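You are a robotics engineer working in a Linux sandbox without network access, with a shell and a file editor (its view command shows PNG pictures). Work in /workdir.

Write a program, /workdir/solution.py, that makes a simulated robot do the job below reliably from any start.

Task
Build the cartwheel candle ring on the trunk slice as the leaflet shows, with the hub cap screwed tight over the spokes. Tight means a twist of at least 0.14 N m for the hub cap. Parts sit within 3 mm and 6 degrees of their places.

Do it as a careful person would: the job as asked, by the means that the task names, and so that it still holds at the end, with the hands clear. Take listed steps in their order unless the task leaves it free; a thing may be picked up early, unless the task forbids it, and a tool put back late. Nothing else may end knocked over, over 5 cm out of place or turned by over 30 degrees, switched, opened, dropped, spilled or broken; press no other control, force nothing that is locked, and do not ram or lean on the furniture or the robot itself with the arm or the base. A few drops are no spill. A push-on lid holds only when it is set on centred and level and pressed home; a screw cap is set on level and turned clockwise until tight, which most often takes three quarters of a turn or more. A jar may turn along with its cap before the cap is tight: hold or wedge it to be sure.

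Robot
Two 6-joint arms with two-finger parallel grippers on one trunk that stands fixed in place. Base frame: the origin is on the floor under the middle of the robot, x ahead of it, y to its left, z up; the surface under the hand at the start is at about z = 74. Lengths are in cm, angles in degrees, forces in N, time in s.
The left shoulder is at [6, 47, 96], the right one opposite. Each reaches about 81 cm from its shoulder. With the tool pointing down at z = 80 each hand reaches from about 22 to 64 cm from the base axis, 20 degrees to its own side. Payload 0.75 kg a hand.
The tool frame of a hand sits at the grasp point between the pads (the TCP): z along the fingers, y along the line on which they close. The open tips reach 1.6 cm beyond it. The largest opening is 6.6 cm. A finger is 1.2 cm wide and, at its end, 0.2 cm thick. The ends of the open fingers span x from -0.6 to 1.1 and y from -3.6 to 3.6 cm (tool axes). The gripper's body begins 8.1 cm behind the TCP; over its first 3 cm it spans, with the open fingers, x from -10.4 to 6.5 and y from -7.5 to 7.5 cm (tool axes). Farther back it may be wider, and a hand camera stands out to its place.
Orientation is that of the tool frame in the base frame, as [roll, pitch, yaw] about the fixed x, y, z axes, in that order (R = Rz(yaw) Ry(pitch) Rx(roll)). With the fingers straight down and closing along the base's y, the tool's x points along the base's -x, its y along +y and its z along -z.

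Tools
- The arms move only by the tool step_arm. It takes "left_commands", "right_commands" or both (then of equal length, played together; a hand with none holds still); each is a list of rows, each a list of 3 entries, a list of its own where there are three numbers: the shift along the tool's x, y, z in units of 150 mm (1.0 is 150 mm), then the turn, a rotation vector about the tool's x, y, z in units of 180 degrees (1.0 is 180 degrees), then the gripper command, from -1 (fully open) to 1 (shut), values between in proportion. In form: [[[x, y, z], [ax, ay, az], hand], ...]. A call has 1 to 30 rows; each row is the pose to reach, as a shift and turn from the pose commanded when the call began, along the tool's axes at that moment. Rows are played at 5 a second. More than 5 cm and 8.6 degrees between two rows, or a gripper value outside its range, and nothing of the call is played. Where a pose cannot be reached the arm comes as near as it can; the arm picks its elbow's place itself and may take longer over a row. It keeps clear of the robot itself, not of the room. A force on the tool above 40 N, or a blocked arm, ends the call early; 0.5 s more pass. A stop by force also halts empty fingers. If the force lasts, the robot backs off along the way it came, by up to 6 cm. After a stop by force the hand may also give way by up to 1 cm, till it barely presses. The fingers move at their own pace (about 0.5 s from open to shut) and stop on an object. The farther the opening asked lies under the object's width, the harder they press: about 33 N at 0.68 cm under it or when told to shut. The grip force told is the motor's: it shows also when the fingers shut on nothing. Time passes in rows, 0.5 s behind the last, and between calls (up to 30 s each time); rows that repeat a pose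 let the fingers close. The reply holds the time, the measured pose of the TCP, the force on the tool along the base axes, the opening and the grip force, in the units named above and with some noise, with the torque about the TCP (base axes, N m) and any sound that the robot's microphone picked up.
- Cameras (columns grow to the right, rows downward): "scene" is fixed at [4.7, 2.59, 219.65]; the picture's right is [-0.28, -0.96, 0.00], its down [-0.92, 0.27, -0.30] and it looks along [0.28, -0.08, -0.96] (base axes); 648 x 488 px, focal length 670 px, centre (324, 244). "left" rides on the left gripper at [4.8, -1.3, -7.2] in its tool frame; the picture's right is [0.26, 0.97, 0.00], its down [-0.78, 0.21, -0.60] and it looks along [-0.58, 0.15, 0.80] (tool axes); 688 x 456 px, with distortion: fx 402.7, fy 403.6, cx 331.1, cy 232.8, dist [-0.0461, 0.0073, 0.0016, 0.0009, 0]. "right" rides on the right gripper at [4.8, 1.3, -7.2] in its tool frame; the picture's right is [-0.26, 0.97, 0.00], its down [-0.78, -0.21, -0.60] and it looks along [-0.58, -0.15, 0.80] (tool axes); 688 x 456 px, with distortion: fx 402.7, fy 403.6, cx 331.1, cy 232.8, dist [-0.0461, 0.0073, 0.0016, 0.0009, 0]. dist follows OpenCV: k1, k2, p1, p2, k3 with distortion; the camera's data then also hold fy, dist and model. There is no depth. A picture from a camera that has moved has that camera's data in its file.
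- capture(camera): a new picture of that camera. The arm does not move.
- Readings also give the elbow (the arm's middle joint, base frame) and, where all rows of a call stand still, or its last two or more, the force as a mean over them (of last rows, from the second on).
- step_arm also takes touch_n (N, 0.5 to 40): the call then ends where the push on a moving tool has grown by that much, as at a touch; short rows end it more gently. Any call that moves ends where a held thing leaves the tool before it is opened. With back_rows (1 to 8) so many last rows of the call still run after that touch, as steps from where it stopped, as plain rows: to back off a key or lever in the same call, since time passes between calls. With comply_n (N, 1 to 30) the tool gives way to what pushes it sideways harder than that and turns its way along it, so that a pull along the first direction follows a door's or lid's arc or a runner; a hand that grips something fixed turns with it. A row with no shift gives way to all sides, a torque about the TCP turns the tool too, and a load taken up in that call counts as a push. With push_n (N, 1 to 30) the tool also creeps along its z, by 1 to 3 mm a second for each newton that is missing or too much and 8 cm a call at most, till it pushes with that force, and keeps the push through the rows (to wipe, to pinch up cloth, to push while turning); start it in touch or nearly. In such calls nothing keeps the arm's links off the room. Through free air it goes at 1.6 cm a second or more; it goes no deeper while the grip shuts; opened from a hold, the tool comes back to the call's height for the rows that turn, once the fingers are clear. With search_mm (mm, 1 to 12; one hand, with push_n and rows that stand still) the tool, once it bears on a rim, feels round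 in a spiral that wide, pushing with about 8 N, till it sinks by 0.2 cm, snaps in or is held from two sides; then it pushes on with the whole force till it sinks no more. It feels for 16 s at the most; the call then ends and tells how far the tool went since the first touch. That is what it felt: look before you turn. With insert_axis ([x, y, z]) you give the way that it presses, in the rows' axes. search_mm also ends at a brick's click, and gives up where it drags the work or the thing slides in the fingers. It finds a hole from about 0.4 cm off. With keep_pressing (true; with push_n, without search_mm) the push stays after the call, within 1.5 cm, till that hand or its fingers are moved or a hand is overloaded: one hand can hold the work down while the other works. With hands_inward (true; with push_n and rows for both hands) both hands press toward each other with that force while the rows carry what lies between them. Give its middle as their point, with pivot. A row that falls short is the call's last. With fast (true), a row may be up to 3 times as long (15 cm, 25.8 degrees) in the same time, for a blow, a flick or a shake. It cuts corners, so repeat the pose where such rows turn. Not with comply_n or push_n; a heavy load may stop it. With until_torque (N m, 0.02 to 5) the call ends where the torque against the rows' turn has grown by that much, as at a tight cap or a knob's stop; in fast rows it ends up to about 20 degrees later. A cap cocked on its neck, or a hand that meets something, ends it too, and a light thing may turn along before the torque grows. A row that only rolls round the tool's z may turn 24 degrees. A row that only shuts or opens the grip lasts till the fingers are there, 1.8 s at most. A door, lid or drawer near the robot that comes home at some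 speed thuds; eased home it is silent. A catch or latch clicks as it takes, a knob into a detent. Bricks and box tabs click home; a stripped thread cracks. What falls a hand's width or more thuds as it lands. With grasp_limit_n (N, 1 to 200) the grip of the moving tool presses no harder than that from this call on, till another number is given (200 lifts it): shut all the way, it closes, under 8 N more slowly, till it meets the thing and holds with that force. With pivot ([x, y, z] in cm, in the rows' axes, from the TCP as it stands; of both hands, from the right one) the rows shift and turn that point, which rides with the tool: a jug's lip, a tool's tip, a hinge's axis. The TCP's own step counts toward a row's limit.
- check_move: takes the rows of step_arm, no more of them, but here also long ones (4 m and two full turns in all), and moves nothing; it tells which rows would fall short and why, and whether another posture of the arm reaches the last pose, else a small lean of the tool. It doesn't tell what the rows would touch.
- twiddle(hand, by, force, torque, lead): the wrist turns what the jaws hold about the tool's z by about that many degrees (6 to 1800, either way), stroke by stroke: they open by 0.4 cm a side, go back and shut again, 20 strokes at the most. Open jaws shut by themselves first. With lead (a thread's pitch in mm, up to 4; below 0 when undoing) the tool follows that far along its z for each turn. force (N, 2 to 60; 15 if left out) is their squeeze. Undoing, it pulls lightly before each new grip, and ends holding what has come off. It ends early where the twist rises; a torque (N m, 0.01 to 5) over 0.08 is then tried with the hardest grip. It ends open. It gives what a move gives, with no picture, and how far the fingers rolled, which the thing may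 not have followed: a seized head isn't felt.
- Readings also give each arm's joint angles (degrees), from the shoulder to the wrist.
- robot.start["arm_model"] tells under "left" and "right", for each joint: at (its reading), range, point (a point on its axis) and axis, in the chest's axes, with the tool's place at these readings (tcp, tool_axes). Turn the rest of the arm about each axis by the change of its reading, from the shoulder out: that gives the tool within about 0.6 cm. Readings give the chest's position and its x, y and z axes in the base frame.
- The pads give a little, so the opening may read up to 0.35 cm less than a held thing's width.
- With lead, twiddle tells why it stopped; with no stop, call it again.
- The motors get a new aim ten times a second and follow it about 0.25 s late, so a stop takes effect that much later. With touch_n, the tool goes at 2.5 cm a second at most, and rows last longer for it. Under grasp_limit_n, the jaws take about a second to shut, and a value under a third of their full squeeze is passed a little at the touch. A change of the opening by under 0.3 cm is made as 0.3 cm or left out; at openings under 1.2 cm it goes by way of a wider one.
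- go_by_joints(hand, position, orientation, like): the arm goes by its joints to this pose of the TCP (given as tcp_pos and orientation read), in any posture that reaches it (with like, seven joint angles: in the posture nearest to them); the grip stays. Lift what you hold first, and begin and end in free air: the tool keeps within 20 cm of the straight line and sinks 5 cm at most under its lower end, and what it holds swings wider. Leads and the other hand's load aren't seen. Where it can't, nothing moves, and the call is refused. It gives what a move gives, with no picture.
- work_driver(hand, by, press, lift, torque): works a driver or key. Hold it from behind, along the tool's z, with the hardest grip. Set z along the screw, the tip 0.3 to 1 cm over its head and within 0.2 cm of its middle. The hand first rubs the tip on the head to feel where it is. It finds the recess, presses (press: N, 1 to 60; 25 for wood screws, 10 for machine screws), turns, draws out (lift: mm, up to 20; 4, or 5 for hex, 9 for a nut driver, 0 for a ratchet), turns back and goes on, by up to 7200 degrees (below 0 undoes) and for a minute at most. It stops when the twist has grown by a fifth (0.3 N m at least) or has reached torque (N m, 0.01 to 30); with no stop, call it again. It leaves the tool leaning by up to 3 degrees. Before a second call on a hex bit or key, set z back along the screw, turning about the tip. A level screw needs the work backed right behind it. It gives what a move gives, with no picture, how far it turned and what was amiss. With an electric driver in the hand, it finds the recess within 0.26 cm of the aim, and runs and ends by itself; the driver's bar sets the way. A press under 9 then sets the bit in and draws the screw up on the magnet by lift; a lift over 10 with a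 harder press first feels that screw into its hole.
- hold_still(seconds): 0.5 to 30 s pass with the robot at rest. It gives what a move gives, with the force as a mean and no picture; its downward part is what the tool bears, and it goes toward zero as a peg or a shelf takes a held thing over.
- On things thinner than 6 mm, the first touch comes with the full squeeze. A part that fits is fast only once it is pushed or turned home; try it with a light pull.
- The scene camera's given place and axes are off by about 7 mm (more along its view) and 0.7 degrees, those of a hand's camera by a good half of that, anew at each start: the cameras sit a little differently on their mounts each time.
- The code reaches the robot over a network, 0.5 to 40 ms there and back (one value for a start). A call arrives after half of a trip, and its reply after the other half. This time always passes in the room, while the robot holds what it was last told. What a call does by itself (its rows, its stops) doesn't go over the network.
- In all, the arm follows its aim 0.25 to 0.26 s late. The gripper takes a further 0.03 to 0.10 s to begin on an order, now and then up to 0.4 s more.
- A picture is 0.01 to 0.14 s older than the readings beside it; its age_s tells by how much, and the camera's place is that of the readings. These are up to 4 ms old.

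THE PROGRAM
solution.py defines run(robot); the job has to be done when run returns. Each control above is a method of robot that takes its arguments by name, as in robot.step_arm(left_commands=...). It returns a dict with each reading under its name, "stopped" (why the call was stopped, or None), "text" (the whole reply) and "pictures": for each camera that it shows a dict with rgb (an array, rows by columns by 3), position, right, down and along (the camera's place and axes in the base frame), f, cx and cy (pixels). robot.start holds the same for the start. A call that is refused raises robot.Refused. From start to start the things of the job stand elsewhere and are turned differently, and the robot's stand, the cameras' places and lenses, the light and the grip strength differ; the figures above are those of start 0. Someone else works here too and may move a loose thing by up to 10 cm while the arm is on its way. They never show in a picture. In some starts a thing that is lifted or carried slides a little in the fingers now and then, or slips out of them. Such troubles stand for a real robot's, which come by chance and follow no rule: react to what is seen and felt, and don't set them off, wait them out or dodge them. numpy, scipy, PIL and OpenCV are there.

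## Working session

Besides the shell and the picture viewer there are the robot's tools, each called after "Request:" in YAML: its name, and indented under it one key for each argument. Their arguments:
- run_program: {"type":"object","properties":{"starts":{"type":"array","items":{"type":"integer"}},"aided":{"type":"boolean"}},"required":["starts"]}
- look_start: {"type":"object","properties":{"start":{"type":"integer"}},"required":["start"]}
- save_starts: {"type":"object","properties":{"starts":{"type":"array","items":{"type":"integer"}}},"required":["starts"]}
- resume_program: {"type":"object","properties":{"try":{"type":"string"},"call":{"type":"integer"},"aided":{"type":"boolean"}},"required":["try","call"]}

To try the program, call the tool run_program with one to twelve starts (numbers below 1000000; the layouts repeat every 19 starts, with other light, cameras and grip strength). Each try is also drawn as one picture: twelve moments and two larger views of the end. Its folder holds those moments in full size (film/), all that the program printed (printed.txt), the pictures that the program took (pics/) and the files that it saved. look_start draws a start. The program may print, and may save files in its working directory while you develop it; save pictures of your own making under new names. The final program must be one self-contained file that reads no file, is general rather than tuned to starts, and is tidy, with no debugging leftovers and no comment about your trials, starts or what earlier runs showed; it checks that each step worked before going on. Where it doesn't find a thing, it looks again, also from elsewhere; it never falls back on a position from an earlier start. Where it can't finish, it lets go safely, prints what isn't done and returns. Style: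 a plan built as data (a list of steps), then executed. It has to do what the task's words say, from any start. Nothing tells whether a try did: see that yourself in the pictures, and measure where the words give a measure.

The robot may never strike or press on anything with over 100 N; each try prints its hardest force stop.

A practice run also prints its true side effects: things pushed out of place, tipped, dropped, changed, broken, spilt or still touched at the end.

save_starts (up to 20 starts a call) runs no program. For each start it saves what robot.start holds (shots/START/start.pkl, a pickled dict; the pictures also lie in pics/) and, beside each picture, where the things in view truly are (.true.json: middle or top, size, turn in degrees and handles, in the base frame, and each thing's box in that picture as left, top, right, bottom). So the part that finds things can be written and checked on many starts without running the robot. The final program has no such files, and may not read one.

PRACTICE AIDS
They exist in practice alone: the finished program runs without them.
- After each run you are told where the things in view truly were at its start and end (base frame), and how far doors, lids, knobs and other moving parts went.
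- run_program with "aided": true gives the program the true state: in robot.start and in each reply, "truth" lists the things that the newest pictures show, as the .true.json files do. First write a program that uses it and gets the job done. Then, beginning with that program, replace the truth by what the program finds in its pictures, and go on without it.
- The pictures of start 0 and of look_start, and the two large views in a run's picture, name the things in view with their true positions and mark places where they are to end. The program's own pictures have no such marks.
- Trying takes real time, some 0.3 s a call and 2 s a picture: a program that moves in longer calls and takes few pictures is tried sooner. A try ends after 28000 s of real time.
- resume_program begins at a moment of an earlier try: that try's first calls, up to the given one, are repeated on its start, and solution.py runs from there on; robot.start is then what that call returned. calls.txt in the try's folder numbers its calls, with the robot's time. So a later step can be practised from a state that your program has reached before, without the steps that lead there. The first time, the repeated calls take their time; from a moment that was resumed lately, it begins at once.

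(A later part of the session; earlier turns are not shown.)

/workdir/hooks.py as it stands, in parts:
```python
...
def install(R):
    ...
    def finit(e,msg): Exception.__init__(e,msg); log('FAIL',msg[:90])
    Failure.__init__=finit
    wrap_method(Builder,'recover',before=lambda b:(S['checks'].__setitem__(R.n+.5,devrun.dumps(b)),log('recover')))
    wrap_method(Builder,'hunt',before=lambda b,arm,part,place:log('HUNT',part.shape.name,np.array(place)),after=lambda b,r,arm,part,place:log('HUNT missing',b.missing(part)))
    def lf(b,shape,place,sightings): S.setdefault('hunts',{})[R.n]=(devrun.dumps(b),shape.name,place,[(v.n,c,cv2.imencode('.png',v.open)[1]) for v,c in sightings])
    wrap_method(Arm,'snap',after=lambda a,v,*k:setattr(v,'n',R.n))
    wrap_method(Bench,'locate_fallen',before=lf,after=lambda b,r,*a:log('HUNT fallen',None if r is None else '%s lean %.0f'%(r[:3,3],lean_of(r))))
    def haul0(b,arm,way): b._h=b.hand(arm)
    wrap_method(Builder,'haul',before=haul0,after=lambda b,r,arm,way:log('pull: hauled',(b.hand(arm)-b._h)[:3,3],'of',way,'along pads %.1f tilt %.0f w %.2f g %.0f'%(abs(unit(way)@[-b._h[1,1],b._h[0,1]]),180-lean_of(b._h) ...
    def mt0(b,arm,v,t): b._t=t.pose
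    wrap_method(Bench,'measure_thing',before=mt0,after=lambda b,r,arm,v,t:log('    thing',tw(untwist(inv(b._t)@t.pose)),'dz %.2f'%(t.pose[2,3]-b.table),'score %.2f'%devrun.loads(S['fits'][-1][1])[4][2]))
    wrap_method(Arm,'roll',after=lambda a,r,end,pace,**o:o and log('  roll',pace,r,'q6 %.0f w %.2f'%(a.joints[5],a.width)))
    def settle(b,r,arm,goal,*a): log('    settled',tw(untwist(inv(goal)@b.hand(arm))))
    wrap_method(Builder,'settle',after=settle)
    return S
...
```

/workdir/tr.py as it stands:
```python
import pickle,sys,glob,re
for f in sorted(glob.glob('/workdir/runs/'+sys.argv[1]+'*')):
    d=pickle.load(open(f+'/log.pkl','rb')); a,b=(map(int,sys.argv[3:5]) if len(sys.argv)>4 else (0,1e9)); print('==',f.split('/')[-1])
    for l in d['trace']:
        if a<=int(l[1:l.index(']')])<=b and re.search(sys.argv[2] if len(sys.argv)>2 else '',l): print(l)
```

Request:
run_program:
  starts: [55,52,43,41,47,48,49,50,53,39,46,56]

```text
start 55: the program ran to its end; ended at 1262 s after 800 calls; force stops 0; side effects: none; picture: runs/027_start55/film.png
truly, at the start (base frame, cm): trunk slice middle [60.1, -6.6, 77.5], turned -85.0 degrees; rim piece middle [42.5, 25.8, 76.0], turned -4.0 degrees; red candle middle [43.3, -42.6, 77.6], turned 123.0 degrees; rim piece middle [56.3, 27.4, 76.0], turned 14.0 degrees; red candle middle [37.9, -47.0, 77.6], turned 130.0 degrees; rim piece middle [71.9, 29.6, 76.0], turned -171.0 degrees; red candle middle [38.9, -13.2, 77.6], turned 62.0 degrees; wheel spoke middle [61.9, -40.0, 74.6], turned 5.0 degrees; wheel spoke middle [41.3, -32.3, 74.6], turned 169.0 degrees; wheel spoke middle [42.4, -28.1, 74.6], turned -6.0 degrees; wheel spoke middle [69.3, -30.5, 74.6], turned -58.0 degrees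; wheel spoke middle [59.1, -32.3, 74.6], turned -159.0 degrees; wheel spoke middle [50.2, -49.3, 74.6], turned -72.0 degrees; hub cap middle [74.9, -49.7, 75.3], turned 99.0 degrees
truly, at the end (base frame, cm): trunk slice middle [44.2, -4.8, 77.5], turned -94.0 degrees; rim piece middle [53.4, -5.5, 79.4], turned -4.0 degrees; red candle middle [37.5, -14.5, 83.2], turned 164.0 degrees; rim piece middle [38.9, -12.5, 79.4], turned -125.0 degrees; red candle middle [56.0, -5.6, 83.2], turned 21.0 degrees; rim piece middle [40.1, 3.6, 79.4], turned 116.0 degrees; red candle middle [39.0, 5.9, 83.2], turned 72.0 degrees; wheel spoke middle [50.3, -1.8, 79.0], turned 26.0 degrees; wheel spoke middle [49.7, -8.6, 79.0], turned 146.0 degrees; wheel spoke middle [38.1, -7.7, 79.0], turned 25.0 degrees; wheel spoke middle [44.6, 1.9, 79.0], turned 86.0 degrees; wheel spoke middle [43.6, -11.5, 79.0], turned -95.0 degrees; wheel spoke middle [38.6, -1.0, 79.0], turned -34.0 degrees; hub cap middle [44.2, -4.8, 80.9], turned -91.0 degrees
   [111] STOP stopped in row 14 (right hand): the held thing left the tool; the commanded pose is now the measured one
fit rim piece 2 of 3: the trunk slice is not to be seen
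   [160] STOP stopped in row 9 (left hand): the held thing left the tool; the commanded pose is now the measured one
   [174] STOP stopped in row 9 (left hand): the held thing left the tool; the commanded pose is now the measured one
   [208] STOP stopped in row 9 (left hand): the held thing left the tool; the commanded pose is now the measured one
fit rim piece 2 of 3: the rim piece does not go into its seat
fit spoke 3 of 6: the spoke lies elsewhere now
tighten the hub cap: the knob of the hub cap is not in the fingers
   [703] STOP stopped in row 16 (right hand): the torque grew by the amount asked; the commanded pose is now the measured one
   [712] STOP stopped in row 3 (right hand): the torque grew by the amount asked; the commanded pose is now the measured one
the candle ring is built
calls 800 pics 212 simt 1262 real 1210 cpu 48

start 52: the program ran to its end; ended at 503 s after 314 calls; force stops 0; side effects: none; picture: runs/027_start52/film.png
truly, at the start (base frame, cm): trunk slice middle [54.8, 6.2, 77.5], turned -88.0 degrees; rim piece middle [39.2, 37.9, 76.0], turned 11.0 degrees; red candle middle [34.6, -8.3, 77.6], turned 145.0 degrees; rim piece middle [52.8, 37.2, 76.0], turned -4.0 degrees; red candle middle [36.9, -16.1, 77.6], turned 86.0 degrees; rim piece middle [66.3, 36.3, 76.0], turned 170.0 degrees; red candle middle [43.8, -39.1, 77.6], turned -113.0 degrees; wheel spoke middle [34.1, 2.4, 74.6], turned 84.0 degrees; wheel spoke middle [44.7, -20.6, 74.6], turned 79.0 degrees; wheel spoke middle [47.1, -31.5, 74.6], turned 147.0 degrees; wheel spoke middle [39.0, -46.8, 74.6], turned -135.0 degrees; wheel spoke middle [54.6, -17.4, 74.6], turned -87.0 degrees; wheel spoke middle [35.5, -28.6, 74.6], turned -79.0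 degrees; hub cap middle [57.8, -37.4, 75.3], turned -101.0 degrees
truly, at the end (base frame, cm): trunk slice middle [48.9, 8.5, 77.5], turned -83.0 degrees; rim piece middle [58.2, 9.7, 79.4], turned 7.0 degrees; red candle middle [49.6, -42.4, 77.6], turned 106.0 degrees; rim piece middle [45.2, 0.0, 79.4], turned -113.0 degrees; red candle middle [49.4, -24.9, 77.6], turned 66.0 degrees; rim piece middle [43.4, 16.0, 79.4], turned 127.0 degrees; red candle middle [43.8, -39.1, 77.6], turned -113.0 degrees; wheel spoke middle [53.1, -49.5, 74.6], turned -3.0 degrees; wheel spoke middle [43.5, 4.6, 79.0], turned 37.0 degrees; wheel spoke middle [47.1, -31.5, 74.6], turned 147.0 degrees; wheel spoke middle [39.0, -46.8, 74.6], turned -135.0 degrees; wheel spoke middle [54.6, -17.4, 74.6], turned -87.0 degrees; wheel spoke middle [35.5, -28.6, 74.6], turned -79.0 degrees; hub cap middle [57.8, -37.4, 75.3], turned -101.0 degrees
   [119] STOP stopped in row 10 (left hand): the held thing left the tool; the commanded pose is now the measured one
fit rim piece 3 of 3: the trunk slice is not to be seen
fit spoke 2 of 6: a spoke cannot be moved out of the way
fit spoke 2 of 6: a spoke cannot be moved out of the way
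fit spoke 2 of 6: a spoke cannot be moved out of the way
fit spoke 2 of 6: a spoke cannot be moved out of the way
fit spoke 2 of 6: a spoke cannot be moved out of the way
fit spoke 2 of 6: a spoke cannot be moved out of the way
fit spoke 2 of 6: a spoke cannot be moved out of the way
fit spoke 2 of 6: a spoke cannot be moved out of the way
fit spoke 2 of 6: a spoke cannot be moved out of the way
fit spoke 2 of 6: a spoke cannot be moved out of the way
not done: fit spoke 2 of 6, fit spoke 3 of 6, fit spoke 4 of 6, fit spoke 5 of 6, fit spoke 6 of 6, fit hub cap 1 of 1, tighten the hub cap, fit candle 1 of 3, fit candle 2 of 3, fit candle 3 of 3, check the candles
calls 314 pics 99 simt 502 real 477 cpu 90

start 43: the program ran to its end; ended at 855 s after 560 calls; force stops 0; side effects: none; picture: runs/027_start43/film.png
truly, at the start (base frame, cm): trunk slice middle [51.1, 1.6, 77.5], turned -87.0 degrees; rim piece middle [33.6, 34.2, 76.0], turned 2.0 degrees; red candle middle [51.6, -44.9, 77.6], turned 102.0 degrees; rim piece middle [44.5, 31.6, 76.0], turned -3.0 degrees; red candle middle [37.6, -38.0, 77.6], turned -101.0 degrees; rim piece middle [61.4, 31.8, 76.0], turned -14.0 degrees; red candle middle [45.8, -40.3, 77.6], turned -165.0 degrees; wheel spoke middle [37.7, -26.1, 74.6], turned -99.0 degrees; wheel spoke middle [50.3, -23.8, 74.6], turned 137.0 degrees; wheel spoke middle [31.0, -26.9, 74.6], turned 97.0 degrees; wheel spoke middle [54.5, -33.5, 74.6], turned -167.0 degrees; wheel spoke middle [42.9, -50.6, 74.6], turned 26.0 degrees; wheel spoke middle [67.7, -24.7, 74.6], turned -151.0 degrees; hub cap middle [71.5, -41.6, 75.3], turned 2.0 degrees
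truly, at the end (base frame, cm): trunk slice middle [40.1, -2.6, 77.5], turned -86.0 degrees; rim piece middle [49.4, -2.0, 79.4], turned 4.0 degrees; red candle middle [52.0, -1.8, 83.2], turned 105.0 degrees; rim piece middle [35.0, 5.2, 79.4], turned 124.0 degrees; red candle middle [35.0, -13.2, 83.2], turned -68.0 degrees; rim piece middle [36.1, -11.0, 79.4], turned -116.0 degrees; red candle middle [33.6, 7.3, 83.2], turned -116.0 degrees; wheel spoke middle [34.6, -6.3, 79.0], turned -146.0 degrees; wheel spoke middle [46.3, -5.6, 79.0], turned 154.0 degrees; wheel spoke middle [34.0, 0.4, 79.0], turned -27.0 degrees; wheel spoke middle [40.6, -9.4, 79.0], turned -86.0 degrees; wheel spoke middle [39.7, 4.2, 79.0], turned 93.0 degrees; wheel spoke middle [45.8, 1.2, 79.0], turned -146.0 degrees; hub cap middle [40.1, -2.6, 81.0], turned 98.0 degrees
   [467] STOP stopped in row 14 (right hand): the torque grew by the amount asked; the commanded pose is now the measured one
   [476] STOP stopped in row 4 (right hand): the torque grew by the amount asked; the commanded pose is now the measured one
the candle ring is built
calls 560 pics 155 simt 855 real 866 cpu 31

start 41: the program ran to its end; ended at 638 s after 441 calls; force stops 0; side effects: cartwheel spoke is still touched; picture: runs/027_start41/film.png
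truly, at the start (base frame, cm): trunk slice middle [49.3, -9.6, 77.5], turned -92.0 degrees; rim piece middle [33.6, 20.8, 76.0], turned 0.0 degrees; red candle middle [27.8, -15.4, 77.6], turned -78.0 degrees; rim piece middle [46.9, 26.3, 76.0], turned 0.0 degrees; red candle middle [45.9, -56.6, 77.6], turned -62.0 degrees; rim piece middle [62.7, 28.4, 76.0], turned 7.0 degrees; red candle middle [40.4, -35.8, 77.6], turned -159.0 degrees; wheel spoke middle [45.5, -29.9, 74.6], turned -161.0 degrees; wheel spoke middle [36.5, -57.9, 74.6], turned 76.0 degrees; wheel spoke middle [47.2, -40.2, 74.6], turned 117.0 degrees; wheel spoke middle [32.5, -35.6, 74.6], turned -108.0 degrees; wheel spoke middle [59.7, -29.2, 74.6], turned -10.0 degrees; wheel spoke middle [55.3, -54.2, 74.6], turned -82.0 degrees; hub cap middle [71.4, -37.5, 75.3], turned -140.0 degrees
truly, at the end (base frame, cm): trunk slice middle [40.5, -3.0, 77.5], turned -93.0 degrees; rim piece middle [36.3, 5.3, 79.4], turned 117.0 degrees; red candle middle [48.9, -64.8, 77.6], turned -169.0 degrees; rim piece middle [35.5, -10.8, 79.4], turned -123.0 degrees; red candle middle [45.9, -56.6, 77.6], turned -62.0 degrees; rim piece middle [49.8, -3.4, 79.4], turned -3.0 degrees; red candle middle [40.4, -35.8, 77.6], turned -159.0 degrees; wheel spoke middle [34.5, -6.0, 79.0], turned -153.0 degrees; wheel spoke middle [36.5, -57.9, 74.6], turned 76.0 degrees; wheel spoke middle [47.2, -40.2, 74.6], turned 117.0 degrees; wheel spoke middle [32.5, -35.6, 74.6], turned -108.0 degrees; wheel spoke middle [30.6, 5.5, 92.2], turned 52.0 degrees; wheel spoke middle [55.3, -54.2, 74.6], turned -82.0 degrees; hub cap middle [71.4, -37.5, 75.3], turned -140.0 degrees
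   [110] STOP stopped in row 10 (left hand): the held thing left the tool; the commanded pose is now the measured one
   [124] STOP stopped in row 10 (left hand): the held thing left the tool; the commanded pose is now the measured one
   [138] STOP stopped in row 7 (left hand): the held thing left the tool; the commanded pose is now the measured one
   [152] STOP stopped in row 9 (left hand): the held thing left the tool; the commanded pose is now the measured one
   [204] STOP stopped in row 5 (left hand): the held thing left the tool; the commanded pose is now the measured one
fit rim piece 3 of 3: the left arm was stopped: stopped in row 5 (left hand): the held thing left the tool; the commanded pose is now the measured one
fit spoke 2 of 6: the spoke does not sit right
fit spoke 2 of 6: the spoke does not go into its seat
fit spoke 2 of 6: there is no spot for the spoke
fit spoke 2 of 6: there is no spot for the spoke
fit spoke 2 of 6: there is no spot for the spoke
fit spoke 2 of 6: there is no spot for the spoke
fit spoke 2 of 6: there is no spot for the spoke
fit spoke 2 of 6: there is no spot for the spoke
fit spoke 2 of 6: there is no spot for the spoke
fit spoke 2 of 6: there is no spot for the spoke
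not done: fit spoke 2 of 6, fit spoke 3 of 6, fit spoke 4 of 6, fit spoke 5 of 6, fit spoke 6 of 6, fit hub cap 1 of 1, tighten the hub cap, fit candle 1 of 3, fit candle 2 of 3, fit candle 3 of 3, check the candles
calls 441 pics 136 simt 638 real 627 cpu 40

start 47: the program ran to its end; ended at 1116 s after 693 calls; force stops 0; side effects: none; picture: runs/027_start47/film.png
truly, at the start (base frame, cm): trunk slice middle [53.0, -10.0, 77.5], turned -90.0 degrees; rim piece middle [38.1, 24.8, 76.0], turned 1.0 degrees; red candle middle [39.9, -48.8, 77.6], turned 43.0 degrees; rim piece middle [52.5, 23.3, 76.0], turned -6.0 degrees; red candle middle [62.6, -41.4, 77.6], turned 174.0 degrees; rim piece middle [64.6, 23.1, 76.0], turned 4.0 degrees; red candle middle [71.1, -30.3, 77.6], turned 31.0 degrees; wheel spoke middle [45.2, -62.8, 74.6], turned -166.0 degrees; wheel spoke middle [68.0, -36.8, 74.6], turned -175.0 degrees; wheel spoke middle [34.2, -7.5, 74.6], turned 86.0 degrees; wheel spoke middle [61.0, -31.3, 74.6], turned 18.0 degrees; wheel spoke middle [55.2, -55.5, 74.6], turned 3.0 degrees; wheel spoke middle [46.8, -32.0, 74.6], turned 62.0 degrees; hub cap middle [37.8, -40.1, 75.3], turned 82.0 degrees
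truly, at the end (base frame, cm): trunk slice middle [40.4, -2.9, 77.5], turned -99.0 degrees; rim piece middle [37.0, 5.9, 79.4], turned 111.0 degrees; red candle middle [52.1, -4.5, 83.2], turned 138.0 degrees; rim piece middle [34.6, -10.1, 79.4], turned -129.0 degrees; red candle middle [33.1, -12.1, 83.2], turned -150.0 degrees; rim piece middle [49.6, -4.2, 79.4], turned -8.0 degrees; red candle middle [36.1, 8.3, 83.2], turned 82.0 degrees; wheel spoke middle [35.2, 1.4, 79.0], turned -39.0 degrees; wheel spoke middle [45.7, -7.0, 79.0], turned 142.0 degrees; wheel spoke middle [34.1, -5.3, 79.0], turned 22.0 degrees; wheel spoke middle [39.4, -9.5, 79.0], turned 81.0 degrees; wheel spoke middle [41.4, 3.9, 79.0], turned 82.0 degrees; wheel spoke middle [46.7, -0.3, 79.0], turned 22.0 degrees; hub cap middle [40.4, -2.9, 81.0], turned 129.0 degrees
   [148] STOP stopped in row 10 (left hand): the held thing left the tool; the commanded pose is now the measured one
fit spoke 4 of 6: the spoke does not sit right
   [571] STOP stopped in row 14 (right hand): the torque grew by the amount asked; the commanded pose is now the measured one
   [580] STOP stopped in row 7 (right hand): the torque grew by the amount asked; the commanded pose is now the measured one
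the candle ring is built
calls 693 pics 185 simt 1116 real 1095 cpu 45

start 48: the program ran to its end; ended at 934 s after 607 calls; force stops 0; side effects: cartwheel spoke is still touched; cartwheel spoke does not stay where it was left; picture: runs/027_start48/film.png
truly, at the start (base frame, cm): trunk slice middle [52.3, 4.2, 77.5], turned -89.0 degrees; rim piece middle [32.5, 34.7, 76.0], turned -5.0 degrees; red candle middle [40.8, -24.0, 77.6], turned 63.0 degrees; rim piece middle [45.9, 38.3, 76.0], turned -7.0 degrees; red candle middle [36.6, -16.6, 77.6], turned -86.0 degrees; rim piece middle [62.6, 40.8, 76.0], turned 172.0 degrees; red candle middle [42.8, -31.7, 77.6], turned 56.0 degrees; wheel spoke middle [32.6, -25.9, 74.6], turned 42.0 degrees; wheel spoke middle [66.5, -23.4, 74.6], turned 160.0 degrees; wheel spoke middle [30.0, -4.2, 74.6], turned 54.0 degrees; wheel spoke middle [45.4, -14.8, 74.6], turned -179.0 degrees; wheel spoke middle [76.8, -37.4, 74.6], turned 142.0 degrees; wheel spoke middle [47.9, -44.7, 74.6], turned 46.0 degrees; hub cap middle [53.6, -22.1, 75.3], turned 106.0 degrees
truly, at the end (base frame, cm): trunk slice middle [41.0, -3.1, 77.5], turned -87.0 degrees; rim piece middle [50.2, -2.6, 79.4], turned 3.0 degrees; red candle middle [40.8, -24.0, 77.6], turned 63.0 degrees; rim piece middle [36.8, -11.5, 79.4], turned -117.0 degrees; red candle middle [59.2, -49.5, 77.6], turned -134.0 degrees; rim piece middle [35.9, 4.7, 79.4], turned 123.0 degrees; red candle middle [42.8, -31.7, 77.6], turned 56.0 degrees; wheel spoke middle [41.3, -9.9, 79.0], turned 93.0 degrees; wheel spoke middle [35.0, -0.1, 79.0], turned 153.0 degrees; wheel spoke middle [46.6, 0.6, 79.0], turned 34.0 degrees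; wheel spoke middle [35.3, -6.8, 79.0], turned 33.0 degrees; wheel spoke middle [30.8, 5.0, 89.3], turned -128.0 degrees; wheel spoke middle [46.9, -6.1, 79.0], turned -27.0 degrees; hub cap middle [53.6, -22.1, 75.3], turned 106.0 degrees
   [73] STOP stopped in row 5 (left hand): the held thing left the tool; the commanded pose is now the measured one
fit rim piece 1 of 3: the left arm was stopped: stopped in row 5 (left hand): the held thing left the tool; the commanded pose is now the measured one
fit rim piece 2 of 3: the rim piece has slipped too far to reach its seat
fit rim piece 2 of 3: the rim piece has slipped too far to reach its seat
fit spoke 5 of 6: the spoke is not to be made out in the fingers
fit spoke 6 of 6: the spoke has slipped too far to reach its seat
fit spoke 6 of 6: there is no spot for the spoke
fit spoke 6 of 6: there is no spot for the spoke
fit spoke 6 of 6: there is no spot for the spoke
fit spoke 6 of 6: there is no spot for the spoke
fit spoke 6 of 6: there is no spot for the spoke
fit spoke 6 of 6: there is no spot for the spoke
fit spoke 6 of 6: there is no spot for the spoke
fit spoke 6 of 6: there is no spot for the spoke
fit spoke 6 of 6: there is no spot for the spoke
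not done: fit spoke 6 of 6, fit hub cap 1 of 1, tighten the hub cap, fit candle 1 of 3, fit candle 2 of 3, fit candle 3 of 3, check the candles
calls 607 pics 175 simt 934 real 881 cpu 41

start 49: the program ran to its end; ended at 859 s after 533 calls; force stops 0; side effects: cartwheel spoke is still touched; picture: runs/027_start49/film.png
truly, at the start (base frame, cm): trunk slice middle [48.0, -10.0, 77.5], turned -90.0 degrees; rim piece middle [34.4, 24.3, 76.0], turned -1.0 degrees; red candle middle [50.5, -56.0, 77.6], turned -122.0 degrees; rim piece middle [45.2, 19.6, 76.0], turned 3.0 degrees; red candle middle [43.5, -41.4, 77.6], turned 85.0 degrees; rim piece middle [61.4, 25.9, 76.0], turned -174.0 degrees; red candle middle [47.0, -50.1, 77.6], turned 108.0 degrees; wheel spoke middle [32.1, -37.6, 74.6], turned 98.0 degrees; wheel spoke middle [29.6, -8.7, 74.6], turned -86.0 degrees; wheel spoke middle [36.5, -48.4, 74.6], turned -4.0 degrees; wheel spoke middle [68.7, -39.4, 74.6], turned -143.0 degrees; wheel spoke middle [63.4, -58.4, 74.6], turned 126.0 degrees; wheel spoke middle [54.4, -40.4, 74.6], turned -42.0 degrees; hub cap middle [40.4, -55.9, 75.3], turned -10.0 degrees
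truly, at the end (base frame, cm): trunk slice middle [42.1, -2.9, 77.5], turned -82.0 degrees; rim piece middle [38.6, -11.5, 79.4], turned -112.0 degrees; red candle middle [50.5, -56.0, 77.6], turned -122.0 degrees; rim piece middle [51.3, -1.6, 79.4], turned 8.0 degrees; red candle middle [43.5, -41.4, 77.6], turned 85.0 degrees; rim piece middle [36.4, 4.4, 79.4], turned 128.0 degrees; red candle middle [47.0, -50.1, 77.6], turned 108.0 degrees; wheel spoke middle [32.1, -37.6, 74.6], turned 98.0 degrees; wheel spoke middle [52.2, -64.6, 74.6], turned 24.0 degrees; wheel spoke middle [36.5, -48.4, 74.6], turned -4.0 degrees; wheel spoke middle [68.7, -39.4, 74.6], turned -143.0 degrees; wheel spoke middle [32.5, 5.7, 92.3], turned 51.0 degrees; wheel spoke middle [36.8, -7.0, 79.0], turned 38.0 degrees; hub cap middle [40.4, -55.9, 75.3], turned -10.0 degrees
fit rim piece 1 of 3: the rim piece has been moved
   [147] STOP stopped in row 13 (left hand): the held thing left the tool; the commanded pose is now the measured one
   [161] STOP stopped in row 8 (left hand): the held thing left the tool; the commanded pose is now the measured one
   [229] STOP stopped in row 7 (left hand): the held thing left the tool; the commanded pose is now the measured one
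fit rim piece 3 of 3: the left arm was stopped: stopped in row 7 (left hand): the held thing left the tool; the commanded pose is now the measured one
   [249] STOP stopped in row 7 (left hand): the held thing left the tool; the commanded pose is now the measured one
fit rim piece 3 of 3: the left arm was stopped: stopped in row 7 (left hand): the held thing left the tool; the commanded pose is now the measured one
fit spoke 1 of 6: the spoke does not sit right
fit spoke 1 of 6: the spoke does not go into its seat
fit spoke 1 of 6: the spoke does not go into its seat
fit spoke 1 of 6: there is no spot for the spoke
fit spoke 1 of 6: there is no spot for the spoke
fit spoke 1 of 6: there is no spot for the spoke
fit spoke 1 of 6: there is no spot for the spoke
fit spoke 1 of 6: there is no spot for the spoke
fit spoke 1 of 6: there is no spot for the spoke
fit spoke 1 of 6: there is no spot for the spoke
not done: fit spoke 1 of 6, fit spoke 2 of 6, fit spoke 3 of 6, fit spoke 4 of 6, fit spoke 5 of 6, fit spoke 6 of 6, fit hub cap 1 of 1, tighten the hub cap, fit candle 1 of 3, fit candle 2 of 3, fit candle 3 of 3, check the candles
calls 533 pics 154 simt 859 real 791 cpu 45

start 50: the program ran to its end; ended at 1065 s after 663 calls; force stops 0; side effects: none; picture: runs/027_start50/film.png
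truly, at the start (base frame, cm): trunk slice middle [49.5, 4.7, 77.5], turned -95.0 degrees; rim piece middle [32.1, 35.9, 76.0], turned 0.0 degrees; red candle middle [57.1, -48.4, 77.6], turned -122.0 degrees; rim piece middle [46.2, 37.0, 76.0], turned -8.0 degrees; red candle middle [42.3, -23.8, 77.6], turned -153.0 degrees; rim piece middle [59.2, 39.5, 76.0], turned -173.0 degrees; red candle middle [40.0, -16.1, 77.6], turned -91.0 degrees; wheel spoke middle [27.2, -7.5, 74.6], turned -94.0 degrees; wheel spoke middle [34.5, -35.6, 74.6], turned 115.0 degrees; wheel spoke middle [46.1, -35.4, 74.6], turned 1.0 degrees; wheel spoke middle [68.5, -27.1, 74.6], turned 9.0 degrees; wheel spoke middle [42.5, -43.1, 74.6], turned 128.0 degrees; wheel spoke middle [55.2, -23.8, 74.6], turned 54.0 degrees; hub cap middle [69.1, -39.7, 75.3], turned -141.0 degrees
truly, at the end (base frame, cm): trunk slice middle [39.4, -3.1, 77.5], turned -96.0 degrees; rim piece middle [48.6, -4.0, 79.4], turned -6.0 degrees; red candle middle [34.6, 7.8, 83.2], turned -53.0 degrees; rim piece middle [33.9, -10.5, 79.4], turned -126.0 degrees; red candle middle [32.5, -12.6, 83.2], turned -136.0 degrees; rim piece middle [35.6, 5.5, 79.4], turned 114.0 degrees; red candle middle [51.1, -4.2, 83.2], turned -92.0 degrees; wheel spoke middle [33.2, -5.7, 79.0], turned 24.0 degrees; wheel spoke middle [44.9, -7.0, 79.0], turned 145.0 degrees; wheel spoke middle [45.6, -0.2, 79.0], turned 25.0 degrees; wheel spoke middle [40.1, 3.7, 79.0], turned 85.0 degrees; wheel spoke middle [33.9, 0.9, 79.0], turned -37.0 degrees; wheel spoke middle [38.7, -9.7, 79.0], turned 84.0 degrees; hub cap middle [39.4, -3.1, 80.9], turned -79.0 degrees
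fit rim piece 2 of 3: the rim piece has been moved
fit rim piece 2 of 3: the rim piece has slipped too far to reach its seat
   [573] STOP stopped in row 14 (right hand): the torque grew by the amount asked; the commanded pose is now the measured one
   [582] STOP stopped in row 10 (right hand): the torque grew by the amount asked; the commanded pose is now the measured one
the candle ring is built
calls 663 pics 187 simt 1065 real 1077 cpu 39

start 53: the program ran to its end; ended at 863 s after 565 calls; force stops 0; side effects: none; picture: runs/027_start53/film.png
truly, at the start (base frame, cm): trunk slice middle [45.0, 5.3, 77.5], turned -91.0 degrees; rim piece middle [27.1, 40.2, 76.0], turned -4.0 degrees; red candle middle [23.8, 5.6, 77.6], turned -152.0 degrees; rim piece middle [40.1, 34.3, 76.0], turned 4.0 degrees; red candle middle [45.7, -15.3, 77.6], turned -70.0 degrees; rim piece middle [56.0, 38.0, 76.0], turned -14.0 degrees; red candle middle [60.2, -15.1, 77.6], turned -111.0 degrees; wheel spoke middle [46.6, -38.4, 74.6], turned 170.0 degrees; wheel spoke middle [31.1, -48.3, 74.6], turned -132.0 degrees; wheel spoke middle [53.5, -20.1, 74.6], turned 1.0 degrees; wheel spoke middle [29.1, -17.0, 74.6], turned -167.0 degrees; wheel spoke middle [39.0, -29.3, 74.6], turned 2.0 degrees; wheel spoke middle [68.3, -24.8, 74.6], turned -165.0 degrees; hub cap middle [26.8, -32.0, 75.3], turned 15.0 degrees
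truly, at the end (base frame, cm): trunk slice middle [41.3, -1.9, 77.5], turned -86.0 degrees; rim piece middle [50.6, -1.2, 79.4], turned 4.0 degrees; red candle middle [36.1, -12.5, 83.2], turned -134.0 degrees; rim piece middle [36.2, 5.9, 79.4], turned 124.0 degrees; red candle middle [53.1, -1.0, 83.2], turned -25.0 degrees; rim piece middle [37.2, -10.2, 79.4], turned -116.0 degrees; red candle middle [34.7, 8.0, 83.2], turned -78.0 degrees; wheel spoke middle [35.3, 1.2, 79.0], turned 154.0 degrees; wheel spoke middle [40.9, 4.9, 79.0], turned 94.0 degrees; wheel spoke middle [41.7, -8.6, 79.0], turned 94.0 degrees; wheel spoke middle [35.7, -5.6, 79.0], turned -146.0 degrees; wheel spoke middle [47.4, -4.8, 79.0], turned -26.0 degrees; wheel spoke middle [46.9, 2.0, 79.0], turned -146.0 degrees; hub cap middle [41.3, -1.9, 81.0], turned -12.0 degrees
fit spoke 6 of 6: the spoke does not sit right
   [467] STOP stopped in row 17 (right hand): the torque grew by the amount asked; the commanded pose is now the measured one
   [476] STOP stopped in row 4 (right hand): the torque grew by the amount asked; the commanded pose is now the measured one
the candle ring is built
calls 565 pics 161 simt 863 real 863 cpu 34

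start 39: the program ran to its end; ended at 1186 s after 710 calls; force stops 0; side effects: none; picture: runs/027_start39/film.png
truly, at the start (base frame, cm): trunk slice middle [44.7, 0.2, 77.5], turned -95.0 degrees; rim piece middle [32.5, 35.3, 76.0], turned -2.0 degrees; red candle middle [48.5, -40.5, 77.6], turned -51.0 degrees; rim piece middle [46.2, 34.1, 76.0], turned -6.0 degrees; red candle middle [40.7, -39.6, 77.6], turned -70.0 degrees; rim piece middle [63.0, 33.3, 76.0], turned -174.0 degrees; red candle middle [58.5, -26.6, 77.6], turned -63.0 degrees; wheel spoke middle [33.8, -22.2, 74.6], turned 143.0 degrees; wheel spoke middle [49.3, -48.9, 74.6], turned 73.0 degrees; wheel spoke middle [67.1, -21.6, 74.6], turned -94.0 degrees; wheel spoke middle [72.6, -32.5, 74.6], turned 65.0 degrees; wheel spoke middle [32.6, -46.6, 74.6], turned -134.0 degrees; wheel spoke middle [38.4, -33.4, 74.6], turned -2.0 degrees; hub cap middle [60.2, -47.1, 75.3], turned 169.0 degrees
truly, at the end (base frame, cm): trunk slice middle [44.7, 0.2, 77.5], turned -95.0 degrees; rim piece middle [32.5, 35.3, 76.0], turned -2.0 degrees; red candle middle [48.5, -40.5, 77.6], turned -51.0 degrees; rim piece middle [51.3, 30.8, 76.0], turned -157.0 degrees; red candle middle [40.7, -39.6, 77.6], turned -70.0 degrees; rim piece middle [57.5, 53.0, 76.0], turned -130.0 degrees; red candle middle [58.5, -26.6, 77.6], turned -63.0 degrees; wheel spoke middle [33.8, -22.2, 74.6], turned 143.0 degrees; wheel spoke middle [49.3, -48.9, 74.6], turned 73.0 degrees; wheel spoke middle [67.1, -21.6, 74.6], turned -94.0 degrees; wheel spoke middle [72.6, -32.5, 74.6], turned 65.0 degrees; wheel spoke middle [32.6, -46.6, 74.6], turned -134.0 degrees; wheel spoke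 middle [38.4, -33.4, 74.6], turned -2.0 degrees; hub cap middle [60.2, -47.1, 75.3], turned 169.0 degrees
fit rim piece 1 of 3: the rim piece does not go into its seat
fit rim piece 1 of 3: the rim piece does not go into its seat
fit rim piece 1 of 3: the rim piece does not go into its seat
fit rim piece 1 of 3: the rim piece does not go into its seat
fit rim piece 1 of 3: the rim piece does not go into its seat
fit rim piece 1 of 3: the rim piece has been moved
fit rim piece 1 of 3: the rim piece does not go into its seat
fit rim piece 1 of 3: the rim piece does not go into its seat
fit rim piece 1 of 3: the rim piece does not go into its seat
fit rim piece 1 of 3: the rim piece does not go into its seat
not done: fit rim piece 1 of 3, fit rim piece 2 of 3, fit rim piece 3 of 3, fit spoke 1 of 6, fit spoke 2 of 6, fit spoke 3 of 6, fit spoke 4 of 6, fit spoke 5 of 6, fit spoke 6 of 6, fit hub cap 1 of 1, tighten the hub cap, fit candle 1 of 3, fit candle 2 of 3, fit candle 3 of 3, check the candles
calls 710 pics 198 simt 1186 real 1015 cpu 43

start 46: the program ran to its end; ended at 1194 s after 728 calls; force stops 1, the hardest at 40 N; side effects: none; picture: runs/027_start46/film.png
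truly, at the start (base frame, cm): trunk slice middle [44.1, 3.9, 77.5], turned 5.0 degrees; rim piece middle [28.3, 39.5, 76.0], turned 176.0 degrees; red candle middle [23.4, -33.5, 77.6], turned 128.0 degrees; rim piece middle [40.1, 38.9, 76.0], turned 3.0 degrees; red candle middle [53.6, -41.6, 77.6], turned -41.0 degrees; rim piece middle [52.3, 43.7, 76.0], turned 172.0 degrees; red candle middle [37.6, -35.7, 77.6], turned -152.0 degrees; wheel spoke middle [23.4, -21.8, 74.6], turned 79.0 degrees; wheel spoke middle [28.4, -28.9, 74.6], turned -105.0 degrees; wheel spoke middle [43.7, -23.6, 74.6], turned -101.0 degrees; wheel spoke middle [29.8, -41.4, 74.6], turned -116.0 degrees; wheel spoke middle [51.4, -28.7, 74.6], turned -125.0 degrees; wheel spoke middle [69.0, -37.1, 74.6], turned 149.0 degrees; hub cap middle [64.4, -24.0, 75.3], turned 13.0 degrees; leaflet middle [73.7, 6.9, 87.3], turned -88.0 degrees
truly, at the end (base frame, cm): trunk slice middle [39.1, -1.7, 77.5], turned -3.0 degrees; rim piece middle [46.9, -6.7, 79.4], turned -33.0 degrees; red candle middle [28.6, -7.0, 83.2], turned 134.0 degrees; rim piece middle [30.8, -5.9, 79.4], turned -153.0 degrees; red candle middle [39.7, 10.2, 83.2], turned -133.0 degrees; rim piece middle [39.6, 7.6, 79.4], turned 87.0 degrees; red candle middle [49.0, -8.1, 83.2], turned -125.0 degrees; wheel spoke middle [42.8, 4.0, 79.0], turned 57.0 degrees; wheel spoke middle [42.1, -7.6, 79.0], turned -63.0 degrees; wheel spoke middle [35.4, -7.3, 79.0], turned -123.0 degrees; wheel spoke middle [36.0, 4.4, 79.0], turned -63.0 degrees; wheel spoke middle [32.3, -1.3, 79.0], turned 177.0 degrees; wheel spoke middle [45.9, -2.0, 79.0], turned 177.0 degrees; hub cap middle [39.1, -1.7, 81.0], turned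 -2.0 degrees
   [136] STOP stopped in row 8 (right hand): the held thing left the tool; the commanded pose is now the measured one
fit spoke 4 of 6: the spoke does not go into its seat
   [522] STOP stopped in row 1 (right hand): the force on the tool passed its limit at 40 N (the readings are from after the stop); the commanded pose is now the measured one
fit spoke 6 of 6: the spoke is not in the fingers
   [637] STOP stopped in row 14 (right hand): the torque grew by the amount asked; the commanded pose is now the measured one
   [646] STOP stopped in row 8 (right hand): the torque grew by the amount asked; the commanded pose is now the measured one
the candle ring is built
calls 728 pics 210 simt 1194 real 1219 cpu 64

start 56: the program ran to its end; ended at 1045 s after 642 calls; force stops 0; side effects: cartwheel felloe is still touched; picture: runs/027_start56/film.png
truly, at the start (base frame, cm): trunk slice middle [46.1, 5.3, 77.5], turned -86.0 degrees; rim piece middle [27.0, 38.5, 76.0], turned 8.0 degrees; red candle middle [25.8, -13.5, 77.6], turned -130.0 degrees; rim piece middle [39.3, 37.0, 76.0], turned 5.0 degrees; red candle middle [53.6, -26.1, 77.6], turned 109.0 degrees; rim piece middle [60.3, 44.0, 76.0], turned -24.0 degrees; red candle middle [42.7, -34.0, 77.6], turned -16.0 degrees; wheel spoke middle [56.7, -15.9, 74.6], turned -169.0 degrees; wheel spoke middle [31.4, -37.7, 74.6], turned -144.0 degrees; wheel spoke middle [35.8, -17.1, 74.6], turned 132.0 degrees; wheel spoke middle [46.8, -17.8, 74.6], turned -108.0 degrees; wheel spoke middle [24.7, -25.3, 74.6], turned -53.0 degrees; wheel spoke middle [62.4, -26.1, 74.6], turned -157.0 degrees; hub cap middle [33.0, -28.1, 75.3], turned -169.0 degrees
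truly, at the end (base frame, cm): trunk slice middle [37.1, -6.7, 77.5], turned -86.0 degrees; rim piece middle [46.5, -6.1, 79.4], turned 4.0 degrees; red candle middle [50.8, -42.3, 77.6], turned 161.0 degrees; rim piece middle [21.6, 12.5, 77.2], turned -149.0 degrees; red candle middle [53.6, -26.1, 77.6], turned 109.0 degrees; rim piece middle [33.1, -15.0, 79.4], turned -116.0 degrees; red candle middle [42.7, -34.0, 77.6], turned -16.0 degrees; wheel spoke middle [42.8, -2.9, 79.0], turned -146.0 degrees; wheel spoke middle [31.1, -3.6, 78.6], turned -26.0 degrees; wheel spoke middle [31.5, -10.4, 79.0], turned 34.0 degrees; wheel spoke middle [37.6, -13.4, 79.0], turned -86.0 degrees; wheel spoke middle [36.4, 0.3, 78.6], turned -82.0 degrees; wheel spoke middle [43.3, -9.7, 79.0], turned 154.0 degrees; hub cap middle [37.2, -6.7, 81.4], turned -147.0 degrees
fit spoke 6 of 6: the spoke does not sit right
fit spoke 6 of 6: the trunk slice is not to be seen
fit hub cap 1 of 1: the trunk slice is not to be seen
tighten the hub cap: the slice has been moved
tighten the hub cap: the slice has been moved
tighten the hub cap: the slice has been moved
tighten the hub cap: the slice has been moved
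tighten the hub cap: the slice has been moved
tighten the hub cap: the slice has been moved
tighten the hub cap: the slice has been moved
tighten the hub cap: the slice has been moved
tighten the hub cap: the slice has been moved
tighten the hub cap: the slice has been moved
not done: tighten the hub cap, fit candle 1 of 3, fit candle 2 of 3, fit candle 3 of 3, check the candles
calls 642 pics 202 simt 1045 real 1422 cpu 99
```

```bash
cd /workdir; python3 tr.py 027_start39 '' 55 135 | cut -c1-150 | head -70
```

```text
== 027_start39
[66] survey ccchrrrssssss [ 24. -66.  92.  67.]
[66] checkpoint rim piece 0 t 82
[66] pick rim piece left [60. 33.] tilt 0 cost 2.2 open 4.8 
[70]     thing (-0.08 0.03 0.11|0.0 0.0 0.2) dz 0.09 score 0.39
[71]     settled (-0.05 0.06 -0.04|0.1 -0.0 -0.3)
[74]   load 2 w 2.87 (0.06 0.12 -0.06|0.5 0.3 0.6) score 0.40/39
[74]  insert at 53
[76]   wheel by colour True
[78]   wheel by colour True
[79]     gap 0.23 -0.21 1.95 | 0.23 -0.21 1.76 F 1
[81]     gap 0.07 -0.10 1.93 | 0.08 -0.10 1.84 F 1
[82]     gap -0.00 -0.01 1.67 | 0.07 -0.01 1.65 F 9
[84]   wheel by colour True
[85]     gap 0.27 -0.16 1.95 | 0.24 -0.16 1.81 F 2
[87]     gap 0.15 -0.03 1.92 | 0.12 -0.03 1.88 F 3
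[88]     gap 0.07 -0.00 1.65 | 0.06 -0.00 1.66 F 8
[90]   wheel by colour True
[91]     gap 0.07 0.01 1.80 | 0.02 0.01 1.79 F 2
[92]     gap -0.01 0.15 1.64 | -0.08 0.15 1.71 F 6
[94]   wheel by colour True
[95]     gap 0.11 -0.13 2.07 | 0.07 -0.13 2.12 F 2
[96]     gap 0.04 -0.05 1.59 | -0.01 -0.05 1.73 F 10
[98]   wheel by colour True
[99]     gap -0.01 0.01 2.33 | -0.01 0.01 2.36 F 1
[101]     gap 0.18 -0.06 2.12 | 0.19 -0.06 2.14 F 2
[102]     gap 0.11 0.03 1.64 | 0.13 0.03 1.69 F 12
[104]   wheel by colour True
[105]     gap -0.13 -0.00 2.24 | -0.12 -0.00 2.21 F -4
[106]     gap -0.35 0.31 2.02 | -0.34 0.30 2.24 F 0
[108]   wheel by colour True
[109]     gap 0.03 0.22 2.13 | -0.08 0.22 2.18 F 4
[111]     gap 0.05 0.16 2.17 | 0.03 0.16 2.18 F 3
[112]     gap -0.01 0.25 1.62 | -0.01 0.25 1.69 F 10
[114]   wheel by colour True
[115]     gap -0.19 -0.24 2.07 | -0.19 -0.24 2.09 F 3
[116]     gap -0.21 -0.26 1.69 | -0.21 -0.26 1.71 F 10
[118]   wheel by colour True
[119]     gap -0.21 0.25 2.25 | -0.22 0.25 2.25 F 1
[120]     gap -0.51 0.65 1.58 | -0.49 0.64 1.85 F 5
[122]   load 2 w 2.87 (0.01 0.00 -0.01|-0.2 1.0 -0.0) score 0.44/42
[122]   wheel by colour True
[123]     gap 0.12 -0.20 2.12 | 0.12 -0.20 2.09 F -4
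[124]     gap 0.03 -0.05 1.93 | 0.02 -0.05 2.08 F -2
[124] FAIL the rim piece does not go into its seat
[124] recover
[127] wheel at [ 44.     0.41  77.86 -35.16]
[127] set down
```

```bash
cd /workdir && python3 tr.py 027 'hauled' | sed 's/pull: hauled//' | cut -c1-110
```

```text
== 027_start39
== 027_start41
[111]  [-2.58  2.79 -0.26] of [-6.97  8.99] along pads 0.9 tilt 40 w 0.00 g 22
[125]  [-1.83  3.23 -0.03] of [-5.97  8.  ] along pads 0.9 tilt 40 w 0.00 g 23
[139]  [-2.65  3.39 -0.14] of [-4.99  6.  ] along pads 0.7 tilt 40 w 0.00 g 23
[153]  [-3.83  2.91 -0.38] of [-3.98  3.99] along pads 0.7 tilt 32 w 0.00 g 24
[166]  [-3.09  2.64 -0.13] of [-2.01  2.97] along pads 0.5 tilt 32 w 0.70 g 30
[268]  [-1.95 -2.21  0.03] of [-2.01 -1.99] along pads 0.1 tilt 8 w 0.73 g 31
== 027_start43
[118]  [-2.59  4.14  0.01] of [-3.  3.] along pads 0.5 tilt 32 w 0.73 g 29
[159]  [-2.61 -2.79  0.01] of [-7.93 -7.97] along pads 0.8 tilt 32 w 0.72 g 29
[172]  [-3.83 -3.61  0.01] of [-5.96 -4.94] along pads 0.5 tilt 24 w 0.74 g 29
[184]  [-2.04 -1.32  0.05] of [-2.01 -1.01] along pads 0.1 tilt 0 w 0.73 g 28
== 027_start46
[137]  [-2.24 -2.4   0.21] of [-6.95 -4.99] along pads 0.5 tilt 24 w 0.00 g 24
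[147]  [-3.87 -5.15  0.01] of [-4.99 -4.02] along pads 0.4 tilt 24 w 0.72 g 30
== 027_start47
[114]  [-5.59 -0.99  0.  ] of [-9.96  1.  ] along pads 0.2 tilt 8 w 0.76 g 28
[149]  [-1.57  3.47 -0.3 ] of [-5.98  9.01] along pads 0.9 tilt 40 w 0.00 g 20
[162]  [-2.68  3.12 -0.05] of [-4.02  8.  ] along pads 0.7 tilt 40 w 0.71 g 28
[195]  [-3.02  3.36  0.02] of [-3.01  4.98] along pads 0.6 tilt 32 w 0.71 g 28
[205]  [-0.67  2.68 -0.02] of [0.   2.98] along pads 0.2 tilt 16 w 0.74 g 28
[246]  [-1.11 -3.14  0.04] of [-0.03 -4.  ] along pads 0.1 tilt 8 w 0.76 g 28
== 027_start48
[243]  [-2.37  3.9  -0.02] of [-2.    3.99] along pads 0.2 tilt 32 w 0.72 g 33
[354]  [-1.86 -2.71 -0.01] of [ -8.06 -11.99] along pads 1.0 tilt 41 w 0.72 g 33
[367]  [-2.5  -2.78  0.  ] of [-6.97 -8.97] along pads 0.8 tilt 32 w 0.72 g 33
[380]  [-2.76 -3.08  0.05] of [-4.95 -5.96] along pads 0.7 tilt 24 w 0.74 g 33
[393]  [-2.24 -3.2  -0.01] of [-2.04 -3.02] along pads 0.1 tilt 16 w 0.74 g 33
== 027_start49
[148]  [-5.37  2.14 -0.03] of [-7.99  6.  ] along pads 0.6 tilt 48 w 0.00 g 23
[162]  [-4.08  2.55 -0.17] of [-5.    4.99] along pads 0.7 tilt 32 w 0.00 g 23
[174]  [-2.96  4.09  0.02] of [-3.99  2.98] along pads 0.4 tilt 32 w 0.72 g 29
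== 027_start50
[188]  [-2.11  2.34  0.  ] of [-1.99  2.  ] along pads 0.4 tilt 24 w 0.73 g 20
[284]  [-2.44 -2.98  0.04] of [-8.04 -9.  ] along pads 0.8 tilt 40 w 0.73 g 21
[295]  [-3.46 -3.79  0.02] of [-5.98 -6.  ] along pads 0.6 tilt 32 w 0.73 g 21
[308]  [-2.35 -3.33 -0.01] of [-2.05 -3.02] along pads 0.2 tilt 8 w 0.73 g 21
== 027_start52
[120]  [0.03 6.85 0.11] of [-2.    6.98] along pads 0.2 tilt 24 w 0.00 g 21
[178]  [-2.53  2.94 -0.02] of [-2.95  1.99] along pads 0.4 tilt 32 w 0.72 g 28
[235]  [-2.2  -2.08  0.02] of [-9.88 -7.02] along pads 1.0 tilt 48 w 0.72 g 28
== 027_start53
[187]  [-2.33 -4.08  0.  ] of [-2.98 -7.01] along pads 0.6 tilt 24 w 0.72 g 32
[198]  [-1.42 -3.09  0.01] of [-0.97 -2.99] along pads 0.1 tilt 16 w 0.72 g 32
== 027_start55
[112]  [-9.49  3.93 -0.39] of [-14.01   2.01] along pads 0.3 tilt 32 w 0.00 g 26
[146]  [-5.6  -1.13 -0.03] of [-10.95   1.03] along pads 0.1 tilt 24 w 0.74 g 33
[161]  [-2.73  2.44 -0.31] of [-5.03  5.  ] along pads 0.9 tilt 40 w 0.00 g 26
[175]  [-3.11  2.89 -0.32] of [-3.99  3.96] along pads 0.8 tilt 40 w 0.00 g 26
[209]  [-1.79  4.25 -0.02] of [-2.98  5.96] along pads 0.7 tilt 32 w 0.00 g 26
[222]  [-2.18  2.49 -0.09] of [-0.99  2.96] along pads 0.4 tilt 32 w 0.74 g 33
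[335]  [-0.31  5.02 -0.  ] of [-0.  5.] along pads 0.2 tilt 16 w 0.74 g 33
[375]  [-0.99 -6.52  0.02] of [  0.04 -11.07] along pads 0.1 tilt 24 w 0.74 g 33
[388]  [-0.46 -2.33  0.04] of [ 0.04 -3.  ] along pads 0.1 tilt 8 w 0.74 g 32
== 027_start56
[192]  [-2.6  -3.2   0.01] of [-5.   -6.01] along pads 0.7 tilt 32 w 0.74 g 23
[205]  [-2.21 -3.27 -0.  ] of [-1.95 -3.  ] along pads 0.3 tilt 24 w 0.72 g 23
[237]  [-1.92 -1.22  0.06] of [-2.02 -0.95] along pads 0.1 tilt 0 w 0.74 g 23
[353]  [-1.22 -2.17 -0.  ] of [-1. -2.] along pads 0.0 tilt 0 w 0.74 g 24
[363]  [-1.17 -2.27 -0.01] of [-0.97 -1.99] along pads 0.0 tilt 0 w 0.74 g 24
```

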